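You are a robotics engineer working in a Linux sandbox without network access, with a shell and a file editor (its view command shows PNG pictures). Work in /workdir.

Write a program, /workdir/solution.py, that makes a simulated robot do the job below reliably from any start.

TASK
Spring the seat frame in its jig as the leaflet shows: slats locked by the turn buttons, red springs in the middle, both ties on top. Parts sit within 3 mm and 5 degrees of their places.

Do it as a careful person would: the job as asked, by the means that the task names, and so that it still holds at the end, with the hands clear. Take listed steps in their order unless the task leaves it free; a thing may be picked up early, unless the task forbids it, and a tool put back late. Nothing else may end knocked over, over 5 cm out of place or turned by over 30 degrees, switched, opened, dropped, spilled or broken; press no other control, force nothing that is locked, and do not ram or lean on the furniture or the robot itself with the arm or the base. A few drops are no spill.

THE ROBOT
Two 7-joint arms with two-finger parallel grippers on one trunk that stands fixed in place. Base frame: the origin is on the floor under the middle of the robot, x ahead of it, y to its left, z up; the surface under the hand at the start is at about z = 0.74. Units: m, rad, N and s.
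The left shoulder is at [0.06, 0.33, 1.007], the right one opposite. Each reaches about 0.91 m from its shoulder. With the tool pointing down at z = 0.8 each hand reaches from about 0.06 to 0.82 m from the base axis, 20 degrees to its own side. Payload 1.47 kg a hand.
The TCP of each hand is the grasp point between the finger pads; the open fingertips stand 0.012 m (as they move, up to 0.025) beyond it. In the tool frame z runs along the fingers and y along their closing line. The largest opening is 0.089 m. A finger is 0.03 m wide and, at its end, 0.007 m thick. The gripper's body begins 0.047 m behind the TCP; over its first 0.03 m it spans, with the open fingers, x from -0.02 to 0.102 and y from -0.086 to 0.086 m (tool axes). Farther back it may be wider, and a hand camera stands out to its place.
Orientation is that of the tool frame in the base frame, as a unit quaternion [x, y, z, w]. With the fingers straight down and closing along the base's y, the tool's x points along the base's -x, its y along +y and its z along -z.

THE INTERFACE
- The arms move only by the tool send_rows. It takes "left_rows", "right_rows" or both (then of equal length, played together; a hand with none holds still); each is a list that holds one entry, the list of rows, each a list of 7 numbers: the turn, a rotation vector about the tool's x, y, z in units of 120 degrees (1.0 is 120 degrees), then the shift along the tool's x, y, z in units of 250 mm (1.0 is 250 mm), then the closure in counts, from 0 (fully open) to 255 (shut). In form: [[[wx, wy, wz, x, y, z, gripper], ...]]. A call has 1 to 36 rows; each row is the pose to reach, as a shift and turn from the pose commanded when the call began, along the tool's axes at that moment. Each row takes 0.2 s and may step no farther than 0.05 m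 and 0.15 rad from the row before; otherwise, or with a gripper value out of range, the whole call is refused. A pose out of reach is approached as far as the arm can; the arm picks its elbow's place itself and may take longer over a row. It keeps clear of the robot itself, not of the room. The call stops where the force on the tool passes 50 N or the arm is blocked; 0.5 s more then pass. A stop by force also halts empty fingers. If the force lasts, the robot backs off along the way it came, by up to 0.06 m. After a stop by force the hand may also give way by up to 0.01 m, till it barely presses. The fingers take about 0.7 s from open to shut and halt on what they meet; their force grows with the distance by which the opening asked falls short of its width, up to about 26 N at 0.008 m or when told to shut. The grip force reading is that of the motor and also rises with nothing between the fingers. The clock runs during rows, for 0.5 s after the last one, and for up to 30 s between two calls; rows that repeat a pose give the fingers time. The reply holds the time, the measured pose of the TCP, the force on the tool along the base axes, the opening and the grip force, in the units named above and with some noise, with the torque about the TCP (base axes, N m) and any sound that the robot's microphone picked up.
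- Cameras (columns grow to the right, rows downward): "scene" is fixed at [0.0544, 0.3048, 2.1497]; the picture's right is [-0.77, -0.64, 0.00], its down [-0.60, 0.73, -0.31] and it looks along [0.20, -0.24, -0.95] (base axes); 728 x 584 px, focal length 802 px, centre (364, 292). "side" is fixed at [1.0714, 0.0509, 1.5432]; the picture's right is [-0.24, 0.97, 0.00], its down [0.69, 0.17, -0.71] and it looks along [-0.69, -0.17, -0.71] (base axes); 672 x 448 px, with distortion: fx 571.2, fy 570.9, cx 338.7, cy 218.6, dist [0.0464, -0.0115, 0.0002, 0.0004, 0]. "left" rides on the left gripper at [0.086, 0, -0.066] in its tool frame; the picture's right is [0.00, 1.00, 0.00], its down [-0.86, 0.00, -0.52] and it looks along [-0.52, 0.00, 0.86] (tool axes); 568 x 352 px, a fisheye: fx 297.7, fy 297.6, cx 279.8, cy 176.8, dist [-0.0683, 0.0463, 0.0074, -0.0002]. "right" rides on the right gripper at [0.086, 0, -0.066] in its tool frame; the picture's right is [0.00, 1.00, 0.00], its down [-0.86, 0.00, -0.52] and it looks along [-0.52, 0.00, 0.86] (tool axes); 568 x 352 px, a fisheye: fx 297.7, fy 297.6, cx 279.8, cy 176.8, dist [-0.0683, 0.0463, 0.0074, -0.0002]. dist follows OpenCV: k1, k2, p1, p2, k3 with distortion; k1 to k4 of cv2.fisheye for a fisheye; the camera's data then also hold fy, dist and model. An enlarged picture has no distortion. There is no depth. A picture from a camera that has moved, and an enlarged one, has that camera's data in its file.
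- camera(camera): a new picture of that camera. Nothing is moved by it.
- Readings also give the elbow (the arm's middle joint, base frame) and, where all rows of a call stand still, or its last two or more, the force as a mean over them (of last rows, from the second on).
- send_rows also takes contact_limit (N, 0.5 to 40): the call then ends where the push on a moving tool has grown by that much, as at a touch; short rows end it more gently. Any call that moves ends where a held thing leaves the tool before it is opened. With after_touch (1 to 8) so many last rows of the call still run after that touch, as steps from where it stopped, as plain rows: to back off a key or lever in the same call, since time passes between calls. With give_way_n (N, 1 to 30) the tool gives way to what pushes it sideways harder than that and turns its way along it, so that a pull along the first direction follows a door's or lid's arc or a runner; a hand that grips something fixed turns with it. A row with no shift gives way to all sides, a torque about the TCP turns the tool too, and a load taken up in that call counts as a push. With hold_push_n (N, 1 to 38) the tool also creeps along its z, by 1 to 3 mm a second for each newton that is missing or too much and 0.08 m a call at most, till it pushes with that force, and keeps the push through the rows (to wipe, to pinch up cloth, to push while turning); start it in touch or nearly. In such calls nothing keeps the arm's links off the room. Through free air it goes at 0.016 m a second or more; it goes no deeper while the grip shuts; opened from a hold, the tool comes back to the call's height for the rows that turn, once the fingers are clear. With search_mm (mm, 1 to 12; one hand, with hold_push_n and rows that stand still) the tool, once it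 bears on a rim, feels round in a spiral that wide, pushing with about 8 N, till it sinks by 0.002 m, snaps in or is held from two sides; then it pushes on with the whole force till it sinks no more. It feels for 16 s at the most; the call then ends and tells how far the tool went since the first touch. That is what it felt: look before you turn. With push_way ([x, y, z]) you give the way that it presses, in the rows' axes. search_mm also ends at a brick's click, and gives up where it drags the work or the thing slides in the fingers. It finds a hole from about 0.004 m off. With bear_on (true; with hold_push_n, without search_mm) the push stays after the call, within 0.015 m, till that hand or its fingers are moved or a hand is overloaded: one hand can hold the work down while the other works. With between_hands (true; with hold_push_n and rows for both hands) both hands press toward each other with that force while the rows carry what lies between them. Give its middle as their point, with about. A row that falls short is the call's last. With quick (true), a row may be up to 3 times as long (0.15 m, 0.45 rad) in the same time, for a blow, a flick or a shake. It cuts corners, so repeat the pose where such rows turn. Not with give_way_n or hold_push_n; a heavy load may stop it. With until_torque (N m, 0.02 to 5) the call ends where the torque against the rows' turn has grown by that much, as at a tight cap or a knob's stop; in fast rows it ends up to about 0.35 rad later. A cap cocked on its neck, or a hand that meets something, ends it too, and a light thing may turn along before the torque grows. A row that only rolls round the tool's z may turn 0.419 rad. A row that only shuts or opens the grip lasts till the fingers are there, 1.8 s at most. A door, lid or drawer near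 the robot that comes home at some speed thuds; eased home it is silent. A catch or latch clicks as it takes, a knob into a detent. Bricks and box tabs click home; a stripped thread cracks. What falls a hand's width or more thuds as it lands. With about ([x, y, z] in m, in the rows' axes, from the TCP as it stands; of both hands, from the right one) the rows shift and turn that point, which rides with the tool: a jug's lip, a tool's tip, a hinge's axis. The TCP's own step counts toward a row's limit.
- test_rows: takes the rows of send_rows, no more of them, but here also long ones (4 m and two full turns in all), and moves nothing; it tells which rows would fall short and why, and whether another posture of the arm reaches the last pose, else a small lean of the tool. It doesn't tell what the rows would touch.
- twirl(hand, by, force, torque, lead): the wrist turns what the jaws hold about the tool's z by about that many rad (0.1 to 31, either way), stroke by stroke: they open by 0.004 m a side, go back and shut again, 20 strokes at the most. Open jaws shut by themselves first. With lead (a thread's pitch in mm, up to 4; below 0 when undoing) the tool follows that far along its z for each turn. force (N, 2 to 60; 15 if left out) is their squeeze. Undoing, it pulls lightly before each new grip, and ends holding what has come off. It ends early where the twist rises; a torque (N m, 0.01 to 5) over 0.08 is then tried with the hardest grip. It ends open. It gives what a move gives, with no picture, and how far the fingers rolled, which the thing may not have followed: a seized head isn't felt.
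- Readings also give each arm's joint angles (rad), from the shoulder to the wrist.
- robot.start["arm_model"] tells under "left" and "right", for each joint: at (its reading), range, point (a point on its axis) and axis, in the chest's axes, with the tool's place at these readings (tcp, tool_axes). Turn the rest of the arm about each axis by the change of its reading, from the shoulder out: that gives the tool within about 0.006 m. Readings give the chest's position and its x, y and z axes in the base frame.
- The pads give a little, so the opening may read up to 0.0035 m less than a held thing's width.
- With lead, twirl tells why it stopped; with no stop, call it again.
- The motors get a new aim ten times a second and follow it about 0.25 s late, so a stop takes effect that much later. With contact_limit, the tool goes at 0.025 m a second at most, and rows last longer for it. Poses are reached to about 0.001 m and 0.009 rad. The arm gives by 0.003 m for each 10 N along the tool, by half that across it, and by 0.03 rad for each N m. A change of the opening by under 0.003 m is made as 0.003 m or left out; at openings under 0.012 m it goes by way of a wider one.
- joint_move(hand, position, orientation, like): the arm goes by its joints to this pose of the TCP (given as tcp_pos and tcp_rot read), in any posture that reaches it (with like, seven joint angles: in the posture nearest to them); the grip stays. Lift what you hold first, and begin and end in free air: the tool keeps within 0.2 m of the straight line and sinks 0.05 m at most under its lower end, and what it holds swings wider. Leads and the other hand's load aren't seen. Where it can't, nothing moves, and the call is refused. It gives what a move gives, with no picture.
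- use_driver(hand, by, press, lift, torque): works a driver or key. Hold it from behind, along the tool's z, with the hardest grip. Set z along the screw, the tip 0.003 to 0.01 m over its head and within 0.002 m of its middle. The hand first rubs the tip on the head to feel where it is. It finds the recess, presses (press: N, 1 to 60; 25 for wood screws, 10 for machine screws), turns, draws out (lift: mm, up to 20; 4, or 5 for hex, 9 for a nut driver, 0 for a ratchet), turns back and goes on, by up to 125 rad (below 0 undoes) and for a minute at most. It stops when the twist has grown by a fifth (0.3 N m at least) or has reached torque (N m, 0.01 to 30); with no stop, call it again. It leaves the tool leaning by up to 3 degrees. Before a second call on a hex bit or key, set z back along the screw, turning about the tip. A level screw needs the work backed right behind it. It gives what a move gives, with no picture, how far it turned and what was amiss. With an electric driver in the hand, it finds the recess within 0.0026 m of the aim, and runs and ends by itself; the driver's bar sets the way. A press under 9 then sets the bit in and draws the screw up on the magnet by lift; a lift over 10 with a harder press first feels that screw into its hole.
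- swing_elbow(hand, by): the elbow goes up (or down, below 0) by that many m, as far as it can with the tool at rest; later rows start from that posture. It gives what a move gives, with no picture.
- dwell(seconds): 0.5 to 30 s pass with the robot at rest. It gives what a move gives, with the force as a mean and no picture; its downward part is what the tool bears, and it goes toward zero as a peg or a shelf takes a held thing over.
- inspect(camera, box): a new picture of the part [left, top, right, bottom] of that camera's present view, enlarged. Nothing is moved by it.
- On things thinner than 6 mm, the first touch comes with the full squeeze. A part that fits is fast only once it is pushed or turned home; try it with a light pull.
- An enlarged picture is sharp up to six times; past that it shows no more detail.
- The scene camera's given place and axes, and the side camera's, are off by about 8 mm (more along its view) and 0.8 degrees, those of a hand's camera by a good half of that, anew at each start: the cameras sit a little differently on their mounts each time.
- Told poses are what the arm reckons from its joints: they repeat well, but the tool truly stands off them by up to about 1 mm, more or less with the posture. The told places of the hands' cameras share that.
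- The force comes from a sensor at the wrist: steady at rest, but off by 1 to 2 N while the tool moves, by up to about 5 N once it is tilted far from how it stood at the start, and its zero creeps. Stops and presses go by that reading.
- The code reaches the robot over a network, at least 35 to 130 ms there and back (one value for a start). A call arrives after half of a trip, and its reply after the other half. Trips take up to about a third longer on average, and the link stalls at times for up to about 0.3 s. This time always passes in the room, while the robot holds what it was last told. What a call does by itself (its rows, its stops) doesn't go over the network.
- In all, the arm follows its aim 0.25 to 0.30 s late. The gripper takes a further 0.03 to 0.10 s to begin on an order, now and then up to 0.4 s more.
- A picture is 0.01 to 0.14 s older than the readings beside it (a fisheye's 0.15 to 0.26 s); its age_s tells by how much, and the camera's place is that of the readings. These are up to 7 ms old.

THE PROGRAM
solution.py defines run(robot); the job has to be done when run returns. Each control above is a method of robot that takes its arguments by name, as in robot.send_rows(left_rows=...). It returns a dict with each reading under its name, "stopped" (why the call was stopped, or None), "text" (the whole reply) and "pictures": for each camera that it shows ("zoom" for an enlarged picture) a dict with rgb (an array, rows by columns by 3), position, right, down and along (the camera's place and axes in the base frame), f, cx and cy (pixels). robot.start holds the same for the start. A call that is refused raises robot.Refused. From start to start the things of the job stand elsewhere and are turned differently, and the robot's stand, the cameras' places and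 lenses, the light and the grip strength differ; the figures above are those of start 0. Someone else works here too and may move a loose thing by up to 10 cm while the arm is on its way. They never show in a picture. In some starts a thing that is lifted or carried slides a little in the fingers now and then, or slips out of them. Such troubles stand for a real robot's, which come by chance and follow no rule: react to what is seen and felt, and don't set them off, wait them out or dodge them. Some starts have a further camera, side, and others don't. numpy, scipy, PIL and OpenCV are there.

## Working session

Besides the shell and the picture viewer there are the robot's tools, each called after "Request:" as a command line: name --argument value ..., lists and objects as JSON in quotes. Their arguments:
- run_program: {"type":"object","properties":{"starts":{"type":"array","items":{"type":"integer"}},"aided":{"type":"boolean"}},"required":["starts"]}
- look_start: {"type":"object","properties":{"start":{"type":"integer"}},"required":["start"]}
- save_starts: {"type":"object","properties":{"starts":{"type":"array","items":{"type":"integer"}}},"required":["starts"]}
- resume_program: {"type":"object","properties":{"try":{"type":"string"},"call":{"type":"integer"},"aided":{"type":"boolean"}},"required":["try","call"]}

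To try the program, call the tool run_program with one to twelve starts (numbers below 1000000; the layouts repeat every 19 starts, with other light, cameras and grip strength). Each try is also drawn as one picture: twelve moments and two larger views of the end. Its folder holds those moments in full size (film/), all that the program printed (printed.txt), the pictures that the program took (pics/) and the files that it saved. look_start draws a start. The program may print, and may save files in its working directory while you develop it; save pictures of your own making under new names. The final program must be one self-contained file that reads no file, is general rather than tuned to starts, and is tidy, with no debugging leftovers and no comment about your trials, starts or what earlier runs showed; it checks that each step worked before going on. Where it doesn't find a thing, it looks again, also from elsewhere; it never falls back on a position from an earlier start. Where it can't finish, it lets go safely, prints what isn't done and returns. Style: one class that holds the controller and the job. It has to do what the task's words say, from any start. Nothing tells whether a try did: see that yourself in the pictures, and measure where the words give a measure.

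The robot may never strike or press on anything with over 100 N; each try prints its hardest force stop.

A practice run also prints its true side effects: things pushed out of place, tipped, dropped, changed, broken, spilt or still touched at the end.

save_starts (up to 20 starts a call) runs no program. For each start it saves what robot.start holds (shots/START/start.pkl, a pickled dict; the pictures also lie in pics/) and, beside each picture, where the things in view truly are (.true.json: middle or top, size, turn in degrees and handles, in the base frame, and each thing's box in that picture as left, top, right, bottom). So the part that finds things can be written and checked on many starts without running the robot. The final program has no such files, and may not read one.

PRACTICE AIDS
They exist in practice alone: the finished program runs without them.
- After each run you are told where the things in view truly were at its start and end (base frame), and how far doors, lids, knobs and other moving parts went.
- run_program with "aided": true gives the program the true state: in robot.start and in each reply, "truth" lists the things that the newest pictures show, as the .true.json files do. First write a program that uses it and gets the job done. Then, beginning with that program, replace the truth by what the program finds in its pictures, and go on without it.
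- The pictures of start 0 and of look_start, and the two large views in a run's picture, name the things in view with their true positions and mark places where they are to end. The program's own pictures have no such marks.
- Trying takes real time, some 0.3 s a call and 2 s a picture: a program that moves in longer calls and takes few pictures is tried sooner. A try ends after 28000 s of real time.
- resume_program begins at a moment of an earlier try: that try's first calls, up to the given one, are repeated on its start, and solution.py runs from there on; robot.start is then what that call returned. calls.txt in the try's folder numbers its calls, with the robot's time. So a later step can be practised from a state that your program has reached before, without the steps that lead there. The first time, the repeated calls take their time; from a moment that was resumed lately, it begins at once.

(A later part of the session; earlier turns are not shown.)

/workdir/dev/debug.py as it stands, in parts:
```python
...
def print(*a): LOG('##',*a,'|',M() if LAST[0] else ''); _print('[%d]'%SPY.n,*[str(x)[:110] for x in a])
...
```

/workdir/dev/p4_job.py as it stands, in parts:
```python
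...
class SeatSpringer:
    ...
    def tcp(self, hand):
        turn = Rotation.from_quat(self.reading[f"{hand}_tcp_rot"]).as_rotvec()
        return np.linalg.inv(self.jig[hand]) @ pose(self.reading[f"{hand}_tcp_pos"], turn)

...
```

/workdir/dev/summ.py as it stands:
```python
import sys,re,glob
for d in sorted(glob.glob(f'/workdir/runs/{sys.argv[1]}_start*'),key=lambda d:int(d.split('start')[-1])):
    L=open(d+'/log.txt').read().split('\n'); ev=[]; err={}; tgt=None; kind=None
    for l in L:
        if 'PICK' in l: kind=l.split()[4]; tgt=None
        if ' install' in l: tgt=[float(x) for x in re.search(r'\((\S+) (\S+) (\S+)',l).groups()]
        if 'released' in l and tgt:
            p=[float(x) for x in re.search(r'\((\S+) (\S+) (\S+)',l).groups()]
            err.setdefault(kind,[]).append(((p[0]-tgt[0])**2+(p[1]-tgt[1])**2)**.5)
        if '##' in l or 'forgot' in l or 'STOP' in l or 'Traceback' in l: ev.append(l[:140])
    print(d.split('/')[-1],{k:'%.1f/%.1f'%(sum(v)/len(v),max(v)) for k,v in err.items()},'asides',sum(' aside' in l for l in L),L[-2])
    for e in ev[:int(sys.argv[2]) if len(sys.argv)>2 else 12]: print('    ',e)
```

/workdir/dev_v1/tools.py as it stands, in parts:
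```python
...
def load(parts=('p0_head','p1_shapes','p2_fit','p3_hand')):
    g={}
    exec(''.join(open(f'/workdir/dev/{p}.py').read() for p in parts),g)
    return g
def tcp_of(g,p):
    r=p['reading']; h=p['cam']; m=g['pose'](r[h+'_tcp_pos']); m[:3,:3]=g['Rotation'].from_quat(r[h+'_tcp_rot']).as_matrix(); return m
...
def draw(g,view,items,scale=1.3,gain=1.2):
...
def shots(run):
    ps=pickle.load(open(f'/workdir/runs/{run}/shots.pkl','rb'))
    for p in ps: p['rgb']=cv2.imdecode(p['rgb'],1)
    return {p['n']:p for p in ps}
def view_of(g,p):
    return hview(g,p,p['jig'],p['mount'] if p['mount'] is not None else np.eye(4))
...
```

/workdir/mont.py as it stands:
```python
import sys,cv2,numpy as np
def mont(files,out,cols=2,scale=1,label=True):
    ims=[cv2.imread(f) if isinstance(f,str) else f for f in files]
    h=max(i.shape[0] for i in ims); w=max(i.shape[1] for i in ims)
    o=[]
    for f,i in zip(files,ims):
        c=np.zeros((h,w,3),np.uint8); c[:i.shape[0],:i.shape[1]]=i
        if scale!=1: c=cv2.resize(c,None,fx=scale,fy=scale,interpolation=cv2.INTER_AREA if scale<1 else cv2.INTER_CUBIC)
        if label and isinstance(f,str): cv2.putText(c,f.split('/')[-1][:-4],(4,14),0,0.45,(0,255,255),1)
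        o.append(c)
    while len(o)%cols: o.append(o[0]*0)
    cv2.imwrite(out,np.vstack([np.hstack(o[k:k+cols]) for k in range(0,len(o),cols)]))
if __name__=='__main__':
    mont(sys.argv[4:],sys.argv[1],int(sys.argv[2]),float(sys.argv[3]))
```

Request:
run_program --starts '[0,3,16,9,14,5,4,6]'

```text
start 0: the program ran to its end; ended at 1185 s after 643 calls; force stops 0; side effects: none; picture: runs/013_start0/film.png
truly, at the start (base frame, m): steel spring slat middle [0.295, 0.035, 0.766], turned 0.0 degrees; steel spring slat middle [0.295, -0.195, 0.766], turned 0.0 degrees; steel spring slat middle [0.46, -0.305, 0.766], turned -90.0 degrees; steel spring slat middle [0.46, -0.385, 0.766], turned -90.0 degrees; blue coil spring middle [0.355, 0.145, 0.789], turned -90.0 degrees; blue coil spring middle [0.397, 0.23, 0.789], turned -50.0 degrees; red coil spring middle [0.315, 0.23, 0.789], turned -10.0 degrees; red coil spring middle [0.428, 0.145, 0.789], turned 30.0 degrees; red coil spring middle [0.501, 0.145, 0.789], turned 70.0 degrees; red coil spring middle [0.561, 0.23, 0.789], turned 110.0 degrees; blue coil spring middle [0.479, 0.23, 0.789], turned 150.0 degrees; blue coil spring middle [0.574, 0.145, 0.789], turned -170.0 degrees; spring tie middle [0.45, 0.316, 0.763], turned 0.0 degrees; spring tie middle [0.407, -0.512, 0.763], turned 161.0 degrees; front right turn button middle [0.374, -0.142, 0.791], turned to 0.0 degrees (shut 0.0, open 90.0); back right turn button middle [0.556, -0.142, 0.791], turned to 0.0 degrees (shut 0.0, open 90.0)
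truly, at the end (base frame, m): steel spring slat middle [0.466, 0.013, 0.788], turned 90.0 degrees; steel spring slat middle [0.465, -0.05, 0.788], turned -90.0 degrees; steel spring slat middle [0.465, -0.112, 0.788], turned -90.0 degrees; steel spring slat middle [0.465, -0.173, 0.788], turned -90.0 degrees; blue coil spring middle [0.423, -0.173, 0.823], turned -32.0 degrees; blue coil spring middle [0.424, 0.012, 0.823], turned -55.0 degrees; red coil spring middle [0.424, -0.049, 0.823], turned -12.0 degrees; red coil spring middle [0.423, -0.112, 0.823], turned 28.0 degrees; red coil spring middle [0.507, -0.112, 0.823], turned 71.0 degrees; red coil spring middle [0.508, -0.05, 0.823], turned 168.0 degrees; blue coil spring middle [0.507, 0.011, 0.823], turned 150.0 degrees; blue coil spring middle [0.507, -0.174, 0.823], turned 139.0 degrees; spring tie middle [0.507, -0.081, 0.862], turned -90.0 degrees; spring tie middle [0.424, -0.08, 0.862], turned 90.0 degrees; yellow air stapler magazine slide middle [0.314, 0.818, 0.762], slid to 0.0 (shut 0.0, open 0.11); yellow air stapler trigger middle [0.364, 0.864, 0.762], turned to -0.0 degrees (shut 0.0, open 14.0)
truly, parts that move: front right turn button turns from 0 (shut) to 90 (open) degrees: 0 at the start, 0 to 89.5 on the way, 89.5 at the end; back right turn button turns from 0 (shut) to 90 (open) degrees: 0 at the start, 0 to 89.9 on the way, 89.9 at the end; yellow air stapler magazine slide slides from 0 (shut) to 110 (open) mm: 0 at the start, 0 to 0 on the way, 0 at the end; yellow air stapler trigger turns from 0 (shut) to 14 (open) degrees: -0 at the start, -0 to -0 on the way, -0 at the end; front left turn button turns from 0 (shut) to 90 (open) degrees: 0 at the start, 0 to 89.7 on the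 way, 89.7 at the end; back left turn button turns from 0 (shut) to 90 (open) degrees: 0 at the start, 0 to 89.7 on the way, 89.7 at the end
[338] Setback: a tie slipped out of the fingers
[401] Setback: a red spring can't be found
[431] Setback: a red spring can't be found
[461] Setback: a red spring can't be found
[491] Setback: a red spring can't be found
[521] Setback: a red spring can't be found
[551] Setback: a red spring can't be found
[581] Setback: a red spring can't be found
[611] Setback: a red spring can't be found
[641] Setback: a red spring can't be found
[643] Not done: 2 x red spring, 2 x blue spring

start 3: the program ran to its end; ended at 810 s after 419 calls; force stops 0; side effects: none; picture: runs/013_start3/film.png
truly, at the start (base frame, m): steel spring slat middle [0.445, 0.035, 0.766], turned 0.0 degrees; steel spring slat middle [0.445, -0.195, 0.766], turned 0.0 degrees; steel spring slat middle [0.61, -0.305, 0.766], turned -90.0 degrees; steel spring slat middle [0.61, -0.385, 0.766], turned -90.0 degrees; blue coil spring middle [0.505, 0.145, 0.789], turned -90.0 degrees; blue coil spring middle [0.547, 0.23, 0.789], turned -50.0 degrees; red coil spring middle [0.465, 0.23, 0.789], turned -10.0 degrees; red coil spring middle [0.578, 0.145, 0.789], turned 30.0 degrees; red coil spring middle [0.651, 0.145, 0.789], turned 70.0 degrees; red coil spring middle [0.711, 0.23, 0.789], turned 110.0 degrees; blue coil spring middle [0.629, 0.23, 0.789], turned 150.0 degrees; blue coil spring middle [0.724, 0.145, 0.789], turned -170.0 degrees; spring tie middle [0.6, 0.316, 0.763], turned 0.0 degrees; spring tie middle [0.6, -0.47, 0.763], turned 0.0 degrees; front right turn button middle [0.524, -0.142, 0.791], turned to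 -0.0 degrees (shut 0.0, open 90.0); front left turn button middle [0.524, -0.018, 0.791], turned to -0.0 degrees (shut 0.0, open 90.0)
truly, at the end (base frame, m): steel spring slat middle [0.615, 0.013, 0.788], turned -90.0 degrees; steel spring slat middle [0.615, -0.049, 0.788], turned 90.0 degrees; steel spring slat middle [0.615, -0.111, 0.788], turned -90.0 degrees; steel spring slat middle [0.615, -0.173, 0.788], turned -90.0 degrees; blue coil spring middle [0.574, -0.174, 0.823], turned -149.0 degrees; blue coil spring middle [0.574, 0.013, 0.823], turned -48.0 degrees; red coil spring middle [0.657, -0.049, 0.823], turned 48.0 degrees; red coil spring middle [0.658, -0.111, 0.823], turned 26.0 degrees; red coil spring middle [0.574, -0.111, 0.823], turned 73.0 degrees; red coil spring middle [0.574, -0.049, 0.823], turned 167.0 degrees; blue coil spring middle [0.657, 0.013, 0.823], turned -155.0 degrees; blue coil spring middle [0.657, -0.173, 0.823], turned 128.0 degrees; spring tie middle [0.575, -0.08, 0.862], turned -90.0 degrees; spring tie middle [0.657, -0.08, 0.862], turned 90.0 degrees; yellow air stapler hose coupler middle [0.356, 0.882, 0.762], turned -82.0 degrees
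truly, parts that move: front right turn button turns from 0 (shut) to 90 (open) degrees: -0 at the start, -0 to 89.5 on the way, 89.5 at the end; front left turn button turns from 0 (shut) to 90 (open) degrees: -0 at the start, -0 to 89.6 on the way, 89.6 at the end; back left turn button turns from 0 (shut) to 90 (open) degrees: 0 at the start, 0 to 89.8 on the way, 89.8 at the end; back right turn button turns from 0 (shut) to 90 (open) degrees: 0 at the start, 0 to 90 on the way, 90 at the end
[45] Setback: a slat slipped out of the fingers
[404] Setback: a tie did not stay in its place
[419] The seat frame is sprung.

start 16: the program ran to its end; ended at 768 s after 401 calls; force stops 0; side effects: none; picture: runs/013_start16/film.png
truly, at the start (base frame, m): steel spring slat middle [0.445, 0.035, 0.766], turned 0.0 degrees; steel spring slat middle [0.445, -0.195, 0.766], turned 0.0 degrees; steel spring slat middle [0.61, -0.305, 0.766], turned -90.0 degrees; steel spring slat middle [0.61, -0.385, 0.766], turned -90.0 degrees; blue coil spring middle [0.505, 0.145, 0.789], turned -90.0 degrees; blue coil spring middle [0.547, 0.23, 0.789], turned -50.0 degrees; red coil spring middle [0.465, 0.23, 0.789], turned -10.0 degrees; red coil spring middle [0.578, 0.145, 0.789], turned 30.0 degrees; red coil spring middle [0.651, 0.145, 0.789], turned 70.0 degrees; red coil spring middle [0.711, 0.23, 0.789], turned 110.0 degrees; blue coil spring middle [0.629, 0.23, 0.789], turned 150.0 degrees; blue coil spring middle [0.724, 0.145, 0.789], turned -170.0 degrees; spring tie middle [0.6, 0.316, 0.763], turned 0.0 degrees; spring tie middle [0.6, -0.47, 0.763], turned 0.0 degrees; front right turn button middle [0.524, -0.142, 0.791],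 turned to -0.0 degrees (shut 0.0, open 90.0); front left turn button middle [0.524, -0.018, 0.791], turned to -0.0 degrees (shut 0.0, open 90.0)
truly, at the end (base frame, m): steel spring slat middle [0.615, 0.012, 0.788], turned 90.0 degrees; steel spring slat middle [0.615, -0.05, 0.788], turned -90.0 degrees; steel spring slat middle [0.615, -0.112, 0.788], turned -90.0 degrees; steel spring slat middle [0.615, -0.174, 0.788], turned -90.0 degrees; blue coil spring middle [0.573, -0.174, 0.823], turned -39.0 degrees; blue coil spring middle [0.574, 0.011, 0.823], turned -56.0 degrees; red coil spring middle [0.657, -0.05, 0.823], turned 51.0 degrees; red coil spring middle [0.573, -0.112, 0.823], turned 27.0 degrees; red coil spring middle [0.657, -0.112, 0.823], turned 65.0 degrees; red coil spring middle [0.574, -0.05, 0.823], turned 55.0 degrees; blue coil spring middle [0.657, 0.011, 0.823], turned 96.0 degrees; blue coil spring middle [0.657, -0.175, 0.823], turned 129.0 degrees; spring tie middle [0.575, -0.081, 0.862], turned -91.0 degrees; spring tie middle [0.657, -0.081, 0.862], turned -90.0 degrees; yellow air stapler hose coupler middle [0.356, 0.882, 0.762], turned -82.0 degrees
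truly, parts that move: front right turn button turns from 0 (shut) to 90 (open) degrees: -0 at the start, -0 to 89.8 on the way, 89.8 at the end; front left turn button turns from 0 (shut) to 90 (open) degrees: -0 at the start, -0 to 89.6 on the way, 89.6 at the end; back left turn button turns from 0 (shut) to 90 (open) degrees: 0 at the start, 0 to 90 on the way, 90 at the end; back right turn button turns from 0 (shut) to 90 (open) degrees: 0 at the start, 0 to 89.9 on the way, 89.9 at the end
[282] Setback: a blue spring is not where it was expected
[401] The seat frame is sprung.

start 9: the program ran to its end; ended at 684 s after 363 calls; force stops 0; side effects: none; picture: runs/013_start9/film.png
truly, at the start (base frame, m): steel spring slat middle [0.345, 0.035, 0.766], turned 0.0 degrees; steel spring slat middle [0.345, -0.195, 0.766], turned 0.0 degrees; steel spring slat middle [0.51, -0.305, 0.766], turned -90.0 degrees; steel spring slat middle [0.51, -0.385, 0.766], turned -90.0 degrees; blue coil spring middle [0.405, 0.145, 0.789], turned -90.0 degrees; blue coil spring middle [0.447, 0.23, 0.789], turned -50.0 degrees; red coil spring middle [0.365, 0.23, 0.789], turned -10.0 degrees; red coil spring middle [0.478, 0.145, 0.789], turned 30.0 degrees; red coil spring middle [0.551, 0.145, 0.789], turned 70.0 degrees; red coil spring middle [0.611, 0.23, 0.789], turned 110.0 degrees; blue coil spring middle [0.529, 0.23, 0.789], turned 150.0 degrees; blue coil spring middle [0.624, 0.145, 0.789], turned -170.0 degrees; spring tie middle [0.5, 0.316, 0.763], turned 0.0 degrees; spring tie middle [0.488, -0.541, 0.757], turned -178.0 degrees; front right turn button middle [0.424, -0.142, 0.791], turned to -0.0 degrees (shut 0.0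, open 90.0); front left turn button middle [0.424, -0.018, 0.791], turned to -0.0 degrees (shut 0.0, open 90.0)
truly, at the end (base frame, m): steel spring slat middle [0.515, 0.012, 0.788], turned 90.0 degrees; steel spring slat middle [0.515, -0.05, 0.788], turned 90.0 degrees; steel spring slat middle [0.515, -0.111, 0.788], turned -90.0 degrees; steel spring slat middle [0.514, -0.174, 0.788], turned -90.0 degrees; blue coil spring middle [0.556, -0.174, 0.823], turned -148.0 degrees; blue coil spring middle [0.474, 0.013, 0.823], turned -46.0 degrees; red coil spring middle [0.473, -0.049, 0.823], turned -15.0 degrees; red coil spring middle [0.473, -0.112, 0.823], turned 27.0 degrees; red coil spring middle [0.556, -0.112, 0.823], turned 72.0 degrees; red coil spring middle [0.556, -0.049, 0.823], turned 47.0 degrees; blue coil spring middle [0.556, 0.012, 0.823], turned 96.0 degrees; blue coil spring middle [0.473, -0.173, 0.823], turned -111.0 degrees; spring tie middle [0.555, -0.081, 0.862], turned -90.0 degrees; spring tie middle [0.474, -0.08, 0.862], turned -90.0 degrees; yellow air stapler magazine slide middle [0.365, 0.818, 0.762], slid to 0.0 (shut 0.0, open 0.11); yellow air stapler hose coupler middle [0.256, 0.882, 0.762], turned -82.0 degrees
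truly, parts that move: front right turn button turns from 0 (shut) to 90 (open) degrees: -0 at the start, -0 to 89.7 on the way, 89.7 at the end; front left turn button turns from 0 (shut) to 90 (open) degrees: -0 at the start, -0 to 89.9 on the way, 89.9 at the end; yellow air stapler magazine slide slides from 0 (shut) to 110 (open) mm: 0 at the start, 0 to 0 on the way, 0 at the end; back right turn button turns from 0 (shut) to 90 (open) degrees: -0 at the start, -0 to 89.5 on the way, 89.5 at the end; back left turn button turns from 0 (shut) to 90 (open) degrees: 0 at the start, 0 to 89.4 on the way, 89.4 at the end
[363] The seat frame is sprung.

start 14: the program ran to its end; ended at 923 s after 439 calls; force stops 0; side effects: none; picture: runs/013_start14/film.png
truly, at the start (base frame, m): steel spring slat middle [0.445, 0.085, 0.766], turned 0.0 degrees; steel spring slat middle [0.445, -0.145, 0.766], turned 0.0 degrees; steel spring slat middle [0.61, -0.255, 0.766], turned -90.0 degrees; steel spring slat middle [0.61, -0.335, 0.766], turned -90.0 degrees; blue coil spring middle [0.505, 0.195, 0.789], turned -90.0 degrees; blue coil spring middle [0.547, 0.28, 0.789], turned -50.0 degrees; red coil spring middle [0.465, 0.28, 0.789], turned -10.0 degrees; red coil spring middle [0.578, 0.195, 0.789], turned 30.0 degrees; red coil spring middle [0.651, 0.195, 0.789], turned 70.0 degrees; red coil spring middle [0.711, 0.28, 0.789], turned 110.0 degrees; blue coil spring middle [0.629, 0.28, 0.789], turned 150.0 degrees; blue coil spring middle [0.724, 0.195, 0.789], turned -170.0 degrees; spring tie middle [0.6, 0.366, 0.763], turned 0.0 degrees; spring tie middle [0.581, -0.492, 0.752], turned 0.0 degrees; front right turn button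 middle [0.524, -0.092, 0.791], turned to 0.0 degrees (shut 0.0, open 90.0); front left turn button middle [0.524, 0.032, 0.791], turned to 0.0 degrees (shut 0.0, open 90.0)
truly, at the end (base frame, m): steel spring slat middle [0.616, 0.063, 0.788], turned -90.0 degrees; steel spring slat middle [0.615, 0.001, 0.788], turned -90.0 degrees; steel spring slat middle [0.615, -0.061, 0.788], turned -90.0 degrees; steel spring slat middle [0.615, -0.123, 0.788], turned -90.0 degrees; blue coil spring middle [0.657, -0.123, 0.823], turned -147.0 degrees; blue coil spring middle [0.573, 0.063, 0.823], turned -48.0 degrees; red coil spring middle [0.573, 0.001, 0.823], turned -12.0 degrees; red coil spring middle [0.573, -0.061, 0.823], turned 28.0 degrees; red coil spring middle [0.657, -0.061, 0.823], turned 57.0 degrees; red coil spring middle [0.657, 0.001, 0.823], turned 168.0 degrees; blue coil spring middle [0.657, 0.063, 0.823], turned 146.0 degrees; blue coil spring middle [0.573, -0.124, 0.823], turned -111.0 degrees; spring tie middle [0.573, -0.031, 0.862], turned -90.0 degrees; spring tie middle [0.581, -0.492, 0.752], turned 0.0 degrees
truly, parts that move: front right turn button turns from 0 (shut) to 90 (open) degrees: 0 at the start, 0 to 89.9 on the way, 89.9 at the end; front left turn button turns from 0 (shut) to 90 (open) degrees: 0 at the start, 0 to 90 on the way, 90 at the end; back left turn button turns from 0 (shut) to 90 (open) degrees: 0 at the start, 0 to 89.7 on the way, 89.7 at the end; back right turn button turns from 0 (shut) to 90 (open) degrees: 0 at the start, 0 to 89.8 on the way, 89.8 at the end
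[348] Setback: a tie is not where it was expected
[357] Setback: a tie is not where it was expected
[366] Setback: a tie is not where it was expected
[376] Setback: a tie is not where it was expected
[387] Setback: a tie is not where it was expected
[397] Setback: a tie is not where it was expected
[407] Setback: a tie is not where it was expected
[417] Setback: a tie is not where it was expected
[427] Setback: a tie is not where it was expected
[437] Setback: a tie is not where it was expected
[439] Not done: 1 x tie

start 5: the program ran to its end; ended at 651 s after 355 calls; force stops 0; side effects: none; picture: runs/013_start5/film.png
truly, at the start (base frame, m): steel spring slat middle [0.345, 0.135, 0.766], turned 0.0 degrees; steel spring slat middle [0.345, -0.095, 0.766], turned 0.0 degrees; steel spring slat middle [0.51, -0.205, 0.766], turned -90.0 degrees; steel spring slat middle [0.51, -0.285, 0.766], turned -90.0 degrees; blue coil spring middle [0.405, 0.245, 0.789], turned -90.0 degrees; blue coil spring middle [0.447, 0.33, 0.789], turned -50.0 degrees; red coil spring middle [0.365, 0.33, 0.789], turned -10.0 degrees; red coil spring middle [0.478, 0.245, 0.789], turned 30.0 degrees; red coil spring middle [0.551, 0.245, 0.789], turned 70.0 degrees; red coil spring middle [0.611, 0.33, 0.789], turned 110.0 degrees; blue coil spring middle [0.529, 0.33, 0.789], turned 150.0 degrees; blue coil spring middle [0.624, 0.245, 0.789], turned -170.0 degrees; spring tie middle [0.5, 0.416, 0.763], turned 0.0 degrees; spring tie middle [0.5, -0.428, 0.761], turned 13.0 degrees; front right turn button middle [0.424, -0.042, 0.791], turned to 0.0 degrees (shut 0.0, open 90.0); front left turn button middle [0.424, 0.082, 0.791], turned to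 0.0 degrees (shut 0.0, open 90.0)
truly, at the end (base frame, m): steel spring slat middle [0.515, 0.113, 0.788], turned 91.0 degrees; steel spring slat middle [0.515, 0.05, 0.788], turned 90.0 degrees; steel spring slat middle [0.515, -0.012, 0.788], turned -90.0 degrees; steel spring slat middle [0.515, -0.074, 0.788], turned -90.0 degrees; blue coil spring middle [0.473, -0.074, 0.823], turned -87.0 degrees; blue coil spring middle [0.473, 0.113, 0.823], turned -48.0 degrees; red coil spring middle [0.473, 0.05, 0.823], turned -16.0 degrees; red coil spring middle [0.473, -0.012, 0.823], turned 27.0 degrees; red coil spring middle [0.558, -0.012, 0.823], turned 69.0 degrees; red coil spring middle [0.557, 0.05, 0.823], turned 54.0 degrees; blue coil spring middle [0.557, 0.113, 0.823], turned 155.0 degrees; blue coil spring middle [0.558, -0.074, 0.823], turned -113.0 degrees; spring tie middle [0.558, 0.02, 0.862], turned 91.0 degrees; spring tie middle [0.472, 0.02, 0.862], turned 90.0 degrees
truly, parts that move: front right turn button turns from 0 (shut) to 90 (open) degrees: 0 at the start, 0 to 89.5 on the way, 89.5 at the end; front left turn button turns from 0 (shut) to 90 (open) degrees: 0 at the start, 0 to 89.3 on the way, 89.3 at the end; back left turn button turns from 0 (shut) to 90 (open) degrees: 0 at the start, 0 to 90 on the way, 90 at the end; back right turn button turns from 0 (shut) to 90 (open) degrees: 0 at the start, 0 to 90 on the way, 90 at the end
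[355] The seat frame is sprung.

start 4: the program ran to its end; ended at 692 s after 357 calls; force stops 0; side effects: none; picture: runs/013_start4/film.png
truly, at the start (base frame, m): steel spring slat middle [0.395, 0.135, 0.766], turned 0.0 degrees; steel spring slat middle [0.395, -0.095, 0.766], turned 0.0 degrees; steel spring slat middle [0.56, -0.205, 0.766], turned -90.0 degrees; steel spring slat middle [0.56, -0.285, 0.766], turned -90.0 degrees; blue coil spring middle [0.455, 0.245, 0.789], turned -90.0 degrees; blue coil spring middle [0.497, 0.33, 0.789], turned -50.0 degrees; red coil spring middle [0.415, 0.33, 0.789], turned -10.0 degrees; red coil spring middle [0.528, 0.245, 0.789], turned 30.0 degrees; red coil spring middle [0.601, 0.245, 0.789], turned 70.0 degrees; red coil spring middle [0.661, 0.33, 0.789], turned 110.0 degrees; blue coil spring middle [0.579, 0.33, 0.789], turned 150.0 degrees; blue coil spring middle [0.674, 0.245, 0.789], turned -170.0 degrees; spring tie middle [0.55, 0.416, 0.763], turned 0.0 degrees; spring tie middle [0.55, -0.37, 0.763], turned 0.0 degrees; front right turn button middle [0.474, -0.042, 0.791], turned to -0.0 degrees (shut 0.0, open 90.0); front left turn button middle [0.474, 0.082, 0.791], turned to -0.0 degrees (shut 0.0, open 90.0)
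truly, at the end (base frame, m): steel spring slat middle [0.566, 0.113, 0.788], turned -90.0 degrees; steel spring slat middle [0.566, 0.051, 0.788], turned 90.0 degrees; steel spring slat middle [0.566, -0.011, 0.788], turned -90.0 degrees; steel spring slat middle [0.565, -0.072, 0.788], turned -90.0 degrees; blue coil spring middle [0.523, -0.073, 0.823], turned -90.0 degrees; blue coil spring middle [0.523, 0.114, 0.823], turned -48.0 degrees; red coil spring middle [0.523, 0.051, 0.823], turned -15.0 degrees; red coil spring middle [0.523, -0.011, 0.823], turned 29.0 degrees; red coil spring middle [0.607, -0.011, 0.823], turned 68.0 degrees; red coil spring middle [0.607, 0.051, 0.823], turned 55.0 degrees; blue coil spring middle [0.608, 0.113, 0.823], turned 156.0 degrees; blue coil spring middle [0.608, -0.072, 0.823], turned -111.0 degrees; spring tie middle [0.522, 0.021, 0.862], turned 90.0 degrees; spring tie middle [0.607, -0.041, 0.862], turned 90.0 degrees
truly, parts that move: front right turn button turns from 0 (shut) to 90 (open) degrees: -0 at the start, -0 to 89.7 on the way, 89.7 at the end; front left turn button turns from 0 (shut) to 90 (open) degrees: -0 at the start, -0 to 89.9 on the way, 89.9 at the end; back left turn button turns from 0 (shut) to 90 (open) degrees: 0 at the start, 0 to 89.7 on the way, 89.7 at the end; back right turn button turns from 0 (shut) to 90 (open) degrees: 0 at the start, 0 to 89.6 on the way, 89.6 at the end
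[357] The seat frame is sprung.

start 6: the program ran to its end; ended at 689 s after 366 calls; force stops 0; side effects: none; picture: runs/013_start6/film.png
truly, at the start (base frame, m): steel spring slat middle [0.395, 0.135, 0.766], turned 0.0 degrees; steel spring slat middle [0.395, -0.095, 0.766], turned 0.0 degrees; steel spring slat middle [0.56, -0.205, 0.766], turned -90.0 degrees; steel spring slat middle [0.56, -0.285, 0.766], turned -90.0 degrees; blue coil spring middle [0.455, 0.245, 0.789], turned -90.0 degrees; blue coil spring middle [0.497, 0.33, 0.789], turned -50.0 degrees; red coil spring middle [0.415, 0.33, 0.789], turned -10.0 degrees; red coil spring middle [0.528, 0.245, 0.789], turned 30.0 degrees; red coil spring middle [0.601, 0.245, 0.789], turned 70.0 degrees; red coil spring middle [0.661, 0.33, 0.789], turned 110.0 degrees; blue coil spring middle [0.579, 0.33, 0.789], turned 150.0 degrees; blue coil spring middle [0.674, 0.245, 0.789], turned -170.0 degrees; spring tie middle [0.55, 0.416, 0.763], turned 0.0 degrees; spring tie middle [0.51, -0.403, 0.763], turned 177.0 degrees; front right turn button middle [0.474, -0.042, 0.791], turned to 0.0 degrees (shut 0.0, open 90.0); front left turn button middle [0.474, 0.082, 0.791], turned to 0.0 degrees (shut 0.0, open 90.0)
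truly, at the end (base frame, m): steel spring slat middle [0.565, 0.112, 0.788], turned -90.0 degrees; steel spring slat middle [0.565, 0.05, 0.788], turned 90.0 degrees; steel spring slat middle [0.565, -0.012, 0.788], turned -90.0 degrees; steel spring slat middle [0.564, -0.074, 0.788], turned -90.0 degrees; blue coil spring middle [0.522, -0.074, 0.823], turned -89.0 degrees; blue coil spring middle [0.523, 0.112, 0.823], turned -47.0 degrees; red coil spring middle [0.522, 0.05, 0.823], turned -15.0 degrees; red coil spring middle [0.522, -0.011, 0.823], turned 27.0 degrees; red coil spring middle [0.607, -0.012, 0.823], turned 64.0 degrees; red coil spring middle [0.607, 0.05, 0.823], turned 68.0 degrees; blue coil spring middle [0.608, 0.112, 0.823], turned 156.0 degrees; blue coil spring middle [0.607, -0.074, 0.823], turned -113.0 degrees; spring tie middle [0.606, 0.018, 0.862], turned -90.0 degrees; spring tie middle [0.521, 0.019, 0.862], turned 90.0 degrees
truly, parts that move: front right turn button turns from 0 (shut) to 90 (open) degrees: 0 at the start, 0 to 89.4 on the way, 89.4 at the end; front left turn button turns from 0 (shut) to 90 (open) degrees: 0 at the start, 0 to 88.9 on the way, 88.9 at the end; back left turn button turns from 0 (shut) to 90 (open) degrees: 0 at the start, 0 to 89.2 on the way, 89.2 at the end; back right turn button turns from 0 (shut) to 90 (open) degrees: 0 at the start, 0 to 89.7 on the way, 89.7 at the end
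[319] Setback: a tie slipped out of the fingers
[366] The seat frame is sprung.
```

```bash
cd /workdir; python3 dev/summ.py 013
```

```text
013_start0 {'slat': '0.5/0.6', 'red': '0.5/0.6', 'blue': '0.5/0.7', 'tie': '0.2/0.2'} asides 0 [643 1185s] cpu 217
     [338 635s] STOP stopped in row 6 (right hand): the held thing left the tool; the commanded pose is now the measured one
     [338 636s] ## Setback: a tie slipped out of the fingers | 0.65 0.65 seen 0.71
     [344 642s]   forgot blue spring (-41.8 -92.6 40.2 y-30.8 t0.2) 0.29/1.0
     [344 642s]   forgot blue spring (-41.4 92.6 39.9 y-51.7 t0.1) 0.39/1.1
     [344 642s]   forgot red spring (-41.7 -31.3 40.2 y30.3 t0.1) 0.29/0.4
     [344 642s]   forgot red spring (-41.4 30.9 40.1 y-11.2 t0.1) 0.26/0.4
     [401 779s] ## Setback: a red spring can't be found | 0.66 0.66 seen 0.71
     [431 828s] ## Setback: a red spring can't be found | 0.00 0.00 seen 1.00
     [461 878s] ## Setback: a red spring can't be found | 0.00 0.00 seen 1.00
     [491 927s] ## Setback: a red spring can't be found | 0.00 0.00 seen 1.00
     [521 979s] ## Setback: a red spring can't be found | 0.00 0.00 seen 1.00
     [551 1029s] ## Setback: a red spring can't be found | 0.00 0.00 seen 1.00
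013_start3 {'slat': '0.4/0.6', 'red': '0.6/1.2', 'blue': '0.6/0.9', 'tie': '1.5/2.6'} asides 1 [419 809s] cpu 45
     [45 102s] STOP stopped in row 5 (right hand): the held thing left the tool; the commanded pose is now the measured one
     [45 104s] ## Setback: a slat slipped out of the fingers | 0.98 0.98 seen 0.96
     [404 790s] ## Setback: a tie did not stay in its place | 0.68 0.68 seen 0.70
     [419 809s] ## The seat frame is sprung. | 0.90 0.89 seen 0.71
013_start4 {'slat': '0.5/0.7', 'red': '0.7/1.0', 'blue': '0.5/0.8', 'tie': '1.4/1.5'} asides 0 [357 690s] cpu 29
     [357 690s] ## The seat frame is sprung. | 0.87 0.82 seen 0.63
013_start5 {'slat': '0.4/0.6', 'red': '0.6/1.0', 'blue': '0.6/0.9', 'tie': '1.3/1.6'} asides 0 [355 650s] cpu 31
     [355 650s] ## The seat frame is sprung. | 0.88 0.88 seen 0.68
013_start6 {'slat': '0.3/0.5', 'red': '0.5/0.8', 'blue': '0.4/0.6', 'tie': '1.1/1.7'} asides 0 [366 689s] cpu 50
     [319 596s] STOP stopped in row 6 (left hand): the held thing left the tool; the commanded pose is now the measured one
     [319 598s] ## Setback: a tie slipped out of the fingers | 0.95 0.95 seen 0.72
     [366 689s] ## The seat frame is sprung. | 0.79 0.77 seen 0.67
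013_start9 {'slat': '0.4/0.6', 'red': '0.5/1.0', 'blue': '0.5/0.7', 'tie': '1.5/2.2'} asides 0 [363 683s] cpu 36
     [363 683s] ## The seat frame is sprung. | 0.82 0.82 seen 0.66
013_start14 {'slat': '0.5/0.7', 'red': '0.5/0.8', 'blue': '0.7/1.1', 'tie': '0.4/0.4'} asides 1 [439 923s] cpu 131
     [348 691s] ## Setback: a tie is not where it was expected | 0.26 0.26 seen 0.68
     [357 713s] ## Setback: a tie is not where it was expected | 0.19 0.19 seen 0.69
     [366 736s] ## Setback: a tie is not where it was expected | 0.22 0.21 seen 0.66
     [376 762s] ## Setback: a tie is not where it was expected | 0.42 0.42 seen 0.71
     [387 792s] ## Setback: a tie is not where it was expected | 0.39 0.29 seen 0.68
     [397 817s] ## Setback: a tie is not where it was expected | 0.26 0.22 seen 0.70
     [407 842s] ## Setback: a tie is not where it was expected | 0.40 0.40 seen 0.69
     [417 867s] ## Setback: a tie is not where it was expected | 0.24 0.20 seen 0.71
     [427 892s] ## Setback: a tie is not where it was expected | 0.43 0.42 seen 0.69
     [437 917s] ## Setback: a tie is not where it was expected | 0.23 0.22 seen 0.73
     [439 923s] ## Not done: 1 x tie | 0.23 0.22 seen 0.73
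013_start16 {'slat': '0.3/0.4', 'red': '0.5/0.8', 'blue': '0.2/0.3', 'tie': '1.3/2.4'} asides 2 [401 767s] cpu 35
     [282 550s] ## Setback: a blue spring is not where it was expected | 0.03 0.02 seen 1.00
     [401 767s] ## The seat frame is sprung. | 0.68 0.67 seen 0.67
```

```bash
cd /workdir && for s in 4 14 0 3 16 9; do echo == $s; grep -E "survey slat" runs/013_start$s/log.txt | head -1 | grep -oE "tie\([^)]*\)" | tr '\n' ' '; echo; awk '/survey tie/{f=1} f' runs/013_start$s/log.txt | grep -vE "settle|gripped|install" | cut -c1-150 | head -$([ $s = 4 -o $s = 0 ] && echo 22 || echo 19); done
```

```text
== 4
tie(-15.0 -390.5 -30.9 y0.1 t1.1) tie(-15.5 395.6 -30.1 y0.1 t1.6) 
[313 608s] survey tie missing [0, 0, 0, 0] buttons [90, 90, 90, 90] tie(-15.0 -390.5 -30.9 y0.1 t1.1); tie(-15.5 395.6 -30.1 y0.1 t1.6)
[313 608s] PICK right tie (-15.0 -390.5 -30.9 y0.1 t1.1)
[316 615s]   locate (-37.9 -384.2 -30.9 y0.7 t0.2) moved [-22.9 6.3 -0.0 -23.0 3.3 10.4] 0.58 0.36 seen 0.79
[318 621s]   approach True [-0.4 0.4 0.4 -3.3 3.5 -1.3] F [-0.3, -0.3, 0.5] j7 0.152 str 0.473
[324 633s]   load True moved [-0.7 0.5 0.3 -0.6 -1.1 2.5] 0.49 0.34 seen 0.35
[324 633s]   frame [0.3 0.3 0.1 0.5 0.0 -3.1]
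[329 641s]   approach False [-0.1 -0.4 1.5 0.7 -1.3 0.9] F [0.2, -0.5, 2.8] j7 -0.684 str 0.667
[333 645s]   frame [0.2 0.2 0.1 0.5 0.1 -2.6]
[333 645s]   locate (40.7 0.2 67.8 y90.3 t1.2) moved [-0.0 2.0 -0.7 -20.2 2.3 7.9] 0.72 0.68 seen 0.63
[333 645s]   released (40.5 0.2 67.7 y90.5 t1.2)
[333 645s] PICK left tie (-15.5 395.6 -30.1 y0.1 t1.6)
[338 658s]   locate (-15.1 396.0 -31.2 y0.1 t0.4) moved [0.4 0.4 -1.1 -20.2 -6.5 -0.5] 0.91 0.91 seen 0.70
[340 664s]   approach False [-0.8 0.2 0.7 0.9 2.7 1.3] F [0.6, -0.1, 0.4] j7 0.08 str 0.501
[345 674s]   load True moved [-0.0 -0.5 0.1 0.8 -0.3 -2.3] 0.88 0.82 seen 0.36
[345 674s]   frame [0.4 0.2 0.1 0.4 -0.4 -2.2]
[347 679s]   approach False [-0.0 -0.3 0.8 -1.3 -0.7 0.9] F [1.4, 0.4, 0.0] j7 2.475 str 0.576
[351 683s]   frame [0.4 0.4 0.0 0.3 -0.4 -2.4]
[351 683s]   locate (-42.9 0.2 67.6 y90.4 t1.4) moved [-0.2 1.5 -0.3 -26.1 0.8 8.0] 0.87 0.82 seen 0.63
[351 683s]   released (-43.2 -0.3 67.6 y90.5 t1.4)
[357 690s] survey tie missing [0, 0, 0, 0] buttons [90, 90, 90, 90] 
[357 690s] ## The seat frame is sprung. | 0.87 0.82 seen 0.63
[357 690s] cpu 29
== 14
tie(-14.6 396.2 -33.7 y180.0 t2.4) tie(-33.9 -460.6 -38.8 y-0.2 t5.8) 
[327 645s] survey tie missing [0, 0, 0, 0] buttons [90, 90, 90, 90] tie(-14.6 396.2 -33.7 y180.0 t2.4); tie(-33.9 -460.6 -38.8 y-0.2 t5.8)
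[327 645s] PICK left tie (-14.6 396.2 -33.7 y180.0 t2.4)
[330 653s]   locate (-16.3 395.4 -31.0 y-180.0 t0.1) moved [1.6 0.7 2.8 43.4 -6.7 0.8] 0.95 0.94 seen 0.70
[332 658s]   approach False [-0.2 -0.2 -0.0 -3.1 2.6 -4.9] F [0.4, 0.4, 0.4] j7 0.227 str 0.544
[337 669s]   load True moved [0.5 -0.2 -0.2 0.4 2.1 0.1] 0.84 0.81 seen 0.38
[337 669s]   frame [-0.4 -0.0 -0.3 -0.5 0.8 -1.8]
[339 674s]   approach False [-0.4 0.3 1.1 -4.7 -2.7 -2.3] F [0.2, 0.0, 1.6] j7 -0.646 str 0.643
[343 678s]   frame [-0.2 0.1 -0.3 -0.4 0.7 -1.9]
[343 678s]   locate (-42.3 -0.1 67.5 y89.5 t1.2) moved [0.3 0.4 -0.5 24.5 -2.2 -4.3] 0.82 0.82 seen 0.65
[343 678s]   released (-42.2 -0.3 67.7 y89.6 t1.1)
[343 678s] PICK right tie (-33.9 -460.6 -38.8 y-0.2 t5.8)
[348 691s] ## Setback: a tie is not where it was expected | 0.26 0.26 seen 0.68
[354 697s] survey tie missing [0, 0, 0, 0] buttons [90, 90, 90, 90] tie(-33.8 -461.0 -39.2 y-0.0 t5.7)
[354 697s] PICK right tie (-33.8 -461.0 -39.2 y-0.0 t5.7)
[357 713s] ## Setback: a tie is not where it was expected | 0.19 0.19 seen 0.69
[363 718s] survey tie missing [0, 0, 0, 0] buttons [90, 90, 90, 90] tie(-34.5 -459.1 -36.1 y-0.3 t5.9)
[363 718s] PICK right tie (-34.5 -459.1 -36.1 y-0.3 t5.9)
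[366 736s] ## Setback: a tie is not where it was expected | 0.22 0.21 seen 0.66
[372 741s] survey tie missing [0, 0, 0, 0] buttons [90, 90, 90, 90] tie(-34.2 -460.0 -37.6 y179.8 t5.8)
== 0
tie(-16.7 395.9 -26.2 y0.0 t2.0) tie(-57.0 -434.4 -33.9 y161.7 t1.1) 
[312 577s] survey tie missing [0, 0, 0, 0] buttons [90, 90, 90, 90] tie(-16.7 395.9 -26.2 y0.0 t2.0); tie(-57.0 -434.4 -33.9 y161.7 t1.1)
[312 577s] PICK left tie (-16.7 395.9 -26.2 y0.0 t2.0)
[315 584s]   locate (-14.6 396.1 -31.3 y0.0 t0.3) moved [2.2 0.0 -5.1 -29.6 -9.3 0.6] 0.90 0.90 seen 0.73
[317 589s]   approach True [0.4 -0.2 0.9 1.1 -1.1 4.2] F [0.2, 0.2, 0.3] j7 0.229 str 0.393
[322 599s]   load True moved [-0.4 0.4 -0.0 -0.1 -1.0 3.7] 0.90 0.88 seen 0.38
[322 599s]   frame [0.2 -0.5 -0.2 0.1 -0.5 -3.2]
[324 603s]   approach False [-0.4 -0.2 0.8 -6.5 -1.4 2.7] F [0.1, 0.7, 0.0] j7 -0.422 str 0.623
[328 607s]   frame [0.2 -0.6 0.1 0.2 -0.5 -3.6]
[328 607s]   locate (42.1 -1.0 67.6 y-90.2 t0.9) moved [-0.1 -0.2 -0.0 -23.3 1.2 -3.8] 0.81 0.81 seen 0.70
[328 607s]   released (41.9 -0.2 67.5 y-90.0 t1.0)
[328 607s] PICK right tie (-57.0 -434.4 -33.9 y161.7 t1.1)
[333 623s]   locate (-57.7 -431.6 -30.5 y161.5 t0.4) moved [1.5 -2.5 3.4 10.7 -7.9 -2.2] 0.65 0.65 seen 0.71
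[335 628s]   approach False [0.3 -0.6 0.2 3.5 -0.1 1.2] F [0.2, 0.1, -0.9] j7 -0.115 str 0.394
[338 635s] STOP stopped in row 6 (right hand): the held thing left the tool; the commanded pose is now the measured one
[338 636s] ## Setback: a tie slipped out of the fingers | 0.65 0.65 seen 0.71
[344 642s]   forgot blue spring (-41.8 -92.6 40.2 y-30.8 t0.2) 0.29/1.0
[344 642s]   forgot blue spring (-41.4 92.6 39.9 y-51.7 t0.1) 0.39/1.1
[344 642s]   forgot red spring (-41.7 -31.3 40.2 y30.3 t0.1) 0.29/0.4
[344 642s]   forgot red spring (-41.4 30.9 40.1 y-11.2 t0.1) 0.26/0.4
[368 708s] survey tie missing [0, 2, 2, 1] buttons [90, 90, 90, 90] 
[398 771s] survey red spring missing [0, 2, 2, 0] buttons [90, 90, 90, 90] tie(-39.6 -1.4 64.9 y90.7 t0.3)
[398 771s] PICK right tie (-39.6 -1.4 64.9 y90.7 t0.3)
== 3
tie(-17.0 396.3 -25.2 y-0.0 t1.7) tie(-14.6 -390.7 -31.3 y0.0 t1.2) 
[359 707s] survey tie missing [0, 0, 0, 0] buttons [90, 90, 90, 90] tie(-17.0 396.3 -25.2 y-0.0 t1.7); tie(-14.6 -390.7 -31.3 y0.0 t1.2)
[359 707s] PICK right tie (-14.6 -390.7 -31.3 y0.0 t1.2)
[362 714s]   locate (-15.2 -390.4 -30.7 y0.0 t0.7) moved [-0.6 0.3 0.6 -8.5 -0.7 -0.2] 0.93 0.91 seen 0.71
[364 719s]   approach False [-0.4 0.4 0.4 2.5 1.9 -2.2] F [-0.5, -0.7, 0.4] j7 -0.065 str 0.560
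[369 729s]   load True moved [1.4 1.3 2.0 49.9 20.4 -6.5] 0.80 0.72 seen 0.36
[369 729s]   frame [0.0 -0.0 -0.0 0.5 -0.5 1.0]
[374 737s]   approach True [0.1 -0.2 5.1 -5.2 8.2 -4.4] F [-0.6, -0.4, -0.4] j7 -0.885 str 0.650
[376 739s]   load True moved [-0.0 0.3 -0.6 -0.2 2.7 0.7] 0.73 0.68 seen 0.37
[376 739s]   frame [-0.1 0.0 -0.2 0.6 -0.6 0.9]
[382 748s]   approach True [-0.1 -0.0 3.7 0.5 10.9 2.3] F [-0.8, -0.4, 0.3] j7 -0.888 str 0.649
[386 752s]   frame [-0.0 0.1 0.0 0.7 -0.5 1.2]
[386 752s]   locate (41.8 -0.3 68.3 y90.3 t0.9) moved [0.0 -0.1 -2.2 -14.4 -12.2 2.2] 0.88 0.87 seen 0.70
[386 752s]   released (41.8 -0.3 68.2 y90.2 t0.9)
[386 752s] PICK left tie (-17.0 396.3 -25.2 y-0.0 t1.7)
[391 764s]   locate (-13.7 396.0 -31.2 y0.0 t0.3) moved [3.4 -0.4 -6.0 -20.5 -17.9 1.9] 0.95 0.95 seen 0.74
[393 770s]   approach False [-0.6 0.4 1.0 -1.5 -6.5 -2.4] F [0.2, -0.5, 0.9] j7 0.358 str 0.541
[398 781s]   load True moved [-0.0 0.0 0.2 0.1 -0.1 3.1] 0.68 0.64 seen 0.39
[398 781s]   frame [-0.4 0.3 -0.1 0.3 -0.5 2.0]
[400 786s]   approach False [-0.5 0.8 1.2 0.5 -1.6 0.3] F [0.2, -0.5, 1.4] j7 -0.592 str 0.674
== 16
tie(-14.7 -390.5 -32.2 y0.1 t1.0) tie(-15.0 395.8 -30.3 y-179.9 t1.0) 
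[358 686s] survey tie missing [0, 0, 0, 0] buttons [90, 90, 90, 90] tie(-14.7 -390.5 -32.2 y0.1 t1.0); tie(-15.0 395.8 -30.3 y-179.9 t1.0)
[358 686s] PICK right tie (-14.7 -390.5 -32.2 y0.1 t1.0)
[361 693s]   locate (-14.1 -390.3 -31.7 y0.0 t0.4) moved [0.5 0.2 0.4 -10.1 2.1 -0.3] 0.93 0.93 seen 0.71
[363 699s]   approach False [-0.3 -0.5 0.5 4.4 1.4 -3.9] F [-0.9, 1.5, 3.5] j7 -0.052 str 0.560
[368 709s]   load True moved [0.7 -0.6 -0.4 0.9 2.4 -5.4] 0.88 0.76 seen 0.38
[368 709s]   frame [-0.7 -0.9 -1.1 -0.4 -1.1 -2.8]
[370 714s]   approach False [0.2 0.2 1.0 4.6 -0.1 -0.7] F [-0.1, 1.1, 0.7] j7 2.037 str 0.664
[374 718s]   frame [-0.5 -0.9 -0.9 -0.4 -1.2 -3.0]
[374 718s]   locate (41.6 -0.9 67.1 y-90.2 t0.3) moved [0.1 0.4 0.1 -2.1 0.4 0.3] 0.83 0.83 seen 0.68
[374 718s]   released (42.2 0.0 67.9 y-90.0 t0.4)
[374 718s] PICK left tie (-15.0 395.8 -30.3 y-179.9 t1.0)
[379 731s]   locate (-14.6 395.9 -31.0 y-180.0 t0.3) moved [-0.4 -0.1 -0.7 12.1 4.8 -0.4] 0.93 0.93 seen 0.72
[381 737s]   approach False [-0.2 -0.7 0.4 3.2 -1.1 3.1] F [0.0, 0.4, 2.7] j7 0.356 str 0.542
[386 748s]   load True moved [0.6 -0.8 0.3 0.5 -0.8 6.9] 0.67 0.44 seen 0.38
[386 748s]   frame [-0.5 -1.2 0.0 -0.4 -0.3 -2.7]
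[391 756s]   approach False [-0.6 0.3 1.5 -3.4 -3.9 -3.9] F [0.6, 1.0, 1.9] j7 -0.592 str 0.673
[395 760s]   frame [-0.7 -1.4 0.2 -0.3 -0.2 -2.0]
[395 760s]   locate (-40.4 -1.9 69.0 y89.6 t0.6) moved [-0.0 -1.8 0.6 9.8 4.1 -0.9] 0.68 0.67 seen 0.67
[395 760s]   released (-39.7 -0.6 68.8 y89.7 t0.6)
== 9
tie(-16.0 395.4 -29.2 y0.1 t2.1) tie(-29.1 -454.8 -28.4 y1.2 t21.8) 
[321 605s] survey tie missing [0, 0, 0, 0] buttons [90, 90, 90, 90] tie(-16.0 395.4 -29.2 y0.1 t2.1); tie(-29.1 -454.8 -28.4 y1.2 t21.8)
[321 605s] PICK left tie (-16.0 395.4 -29.2 y0.1 t2.1)
[324 612s]   locate (-14.1 396.2 -31.1 y0.1 t0.2) moved [1.9 0.7 -1.9 -33.2 -13.2 0.3] 0.90 0.90 seen 0.72
[326 617s]   approach False [0.2 0.3 0.4 -2.2 -4.6 -0.8] F [-0.9, -0.5, 1.4] j7 0.333 str 0.441
[330 625s]   load True moved [0.5 0.7 -0.0 -1.0 1.3 4.9] 0.83 0.56 seen 0.38
[330 625s]   frame [-0.2 -0.1 -0.2 0.2 -0.9 -4.7]
[335 633s]   approach False [-0.0 -0.2 1.5 -3.6 2.8 -5.2] F [-0.8, -0.4, 1.0] j7 -0.525 str 0.659
[339 637s]   frame [-0.3 -0.2 0.2 0.6 -1.0 -1.1]
[339 637s]   locate (39.6 -1.2 68.7 y-90.0 t1.3) moved [1.0 -2.0 0.3 18.3 -6.0 10.2] 0.82 0.78 seen 0.68
[339 637s]   released (40.0 -0.9 68.4 y-89.9 t1.3)
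[339 637s] PICK right tie (-29.1 -454.8 -28.4 y1.2 t21.8)
[344 652s]   locate (-27.7 -457.2 -36.3 y1.4 t21.3) moved [1.4 -5.1 -6.4 -8.9 -16.4 10.7] 0.53 0.52 seen 0.71
[346 658s]   approach False [0.3 -0.1 0.3 5.6 -2.1 1.7] F [0.2, 0.5, -0.3] j7 -0.798 str 0.532
[351 669s]   load True moved [0.9 1.3 0.4 -58.9 21.8 -1.7] 0.70 0.56 seen 0.33
[351 669s]   frame [-0.2 -0.4 0.2 0.2 0.0 0.7]
[353 673s]   approach True [-0.9 0.0 3.0 1.0 11.4 -0.1] F [0.4, 0.4, -1.1] j7 -0.92 str 0.517
[357 677s]   frame [-0.0 -0.2 0.1 0.2 0.0 0.4]
[357 677s]   locate (-41.2 0.1 67.6 y90.3 t0.3) moved [0.1 -0.8 -2.5 -3.7 -9.8 3.2] 0.82 0.82 seen 0.66
[357 677s]   released (-41.2 0.2 67.5 y90.2 t0.3)
```

```bash
cd /workdir && cat > dev/v1.py <<'EOF'
from tools import *
g=load(); ims=[]; k=g['TIE']; flat=g['flat']; pose=g['pose']; D=np.pi/180
for run,n,T in (('013_start14',348,None),('013_start9',344,None),('013_start0',333,None),('013_start4',316,None),('013_start16',386,'L'),('013_start16',395,'P')):
    p=shots(run)[n]; v=view_of(g,p); tcp=np.linalg.inv(p['jig'])@tcp_of(g,p)
    T=tcp@p['load'][1] if T=='L' else p['parts'][-1][1] if T=='P' else min([m for nm,m in p['parts'] if nm=='tie'],key=lambda m:np.linalg.norm(m[:2,3]-tcp[:2,3]))
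    f=g['search']([v],k.model,T@g['shaken'](g['spread']((4,4,7),(6,4,2)),6000),k.sigma)[0]
    print(n,g['gap'](T,f.pose)*1e3,f.match)
    v.hidden_=v.hidden; im=draw(g,v,[(k.model,f.pose)],scale=1,gain=1.6)
    ims.append(im[:520,60:510])
mont(ims,'/tmp/a.png',3)
EOF
cd dev && python3 v1.py
```

```text
348 [   0.22   -2.8     4.35 -375.62  -97.23  -35.39] 0.2125
344 [  1.59  -5.19  -6.03 -16.09 -20.52  10.06] 0.5
333 [ 1.57 -2.56  3.18 -0.38 -9.25 -1.16] 0.6125
316 [-21.85   6.17   1.14  10.34  -4.27  10.7 ] 0.5287356321839081
386 [  0.61  -1.33   0.44 -24.07   1.94   4.54] 0.6511627906976745
395 [-0.25 -1.76  1.13 25.81  8.46 -3.44] 0.5915492957746479
```

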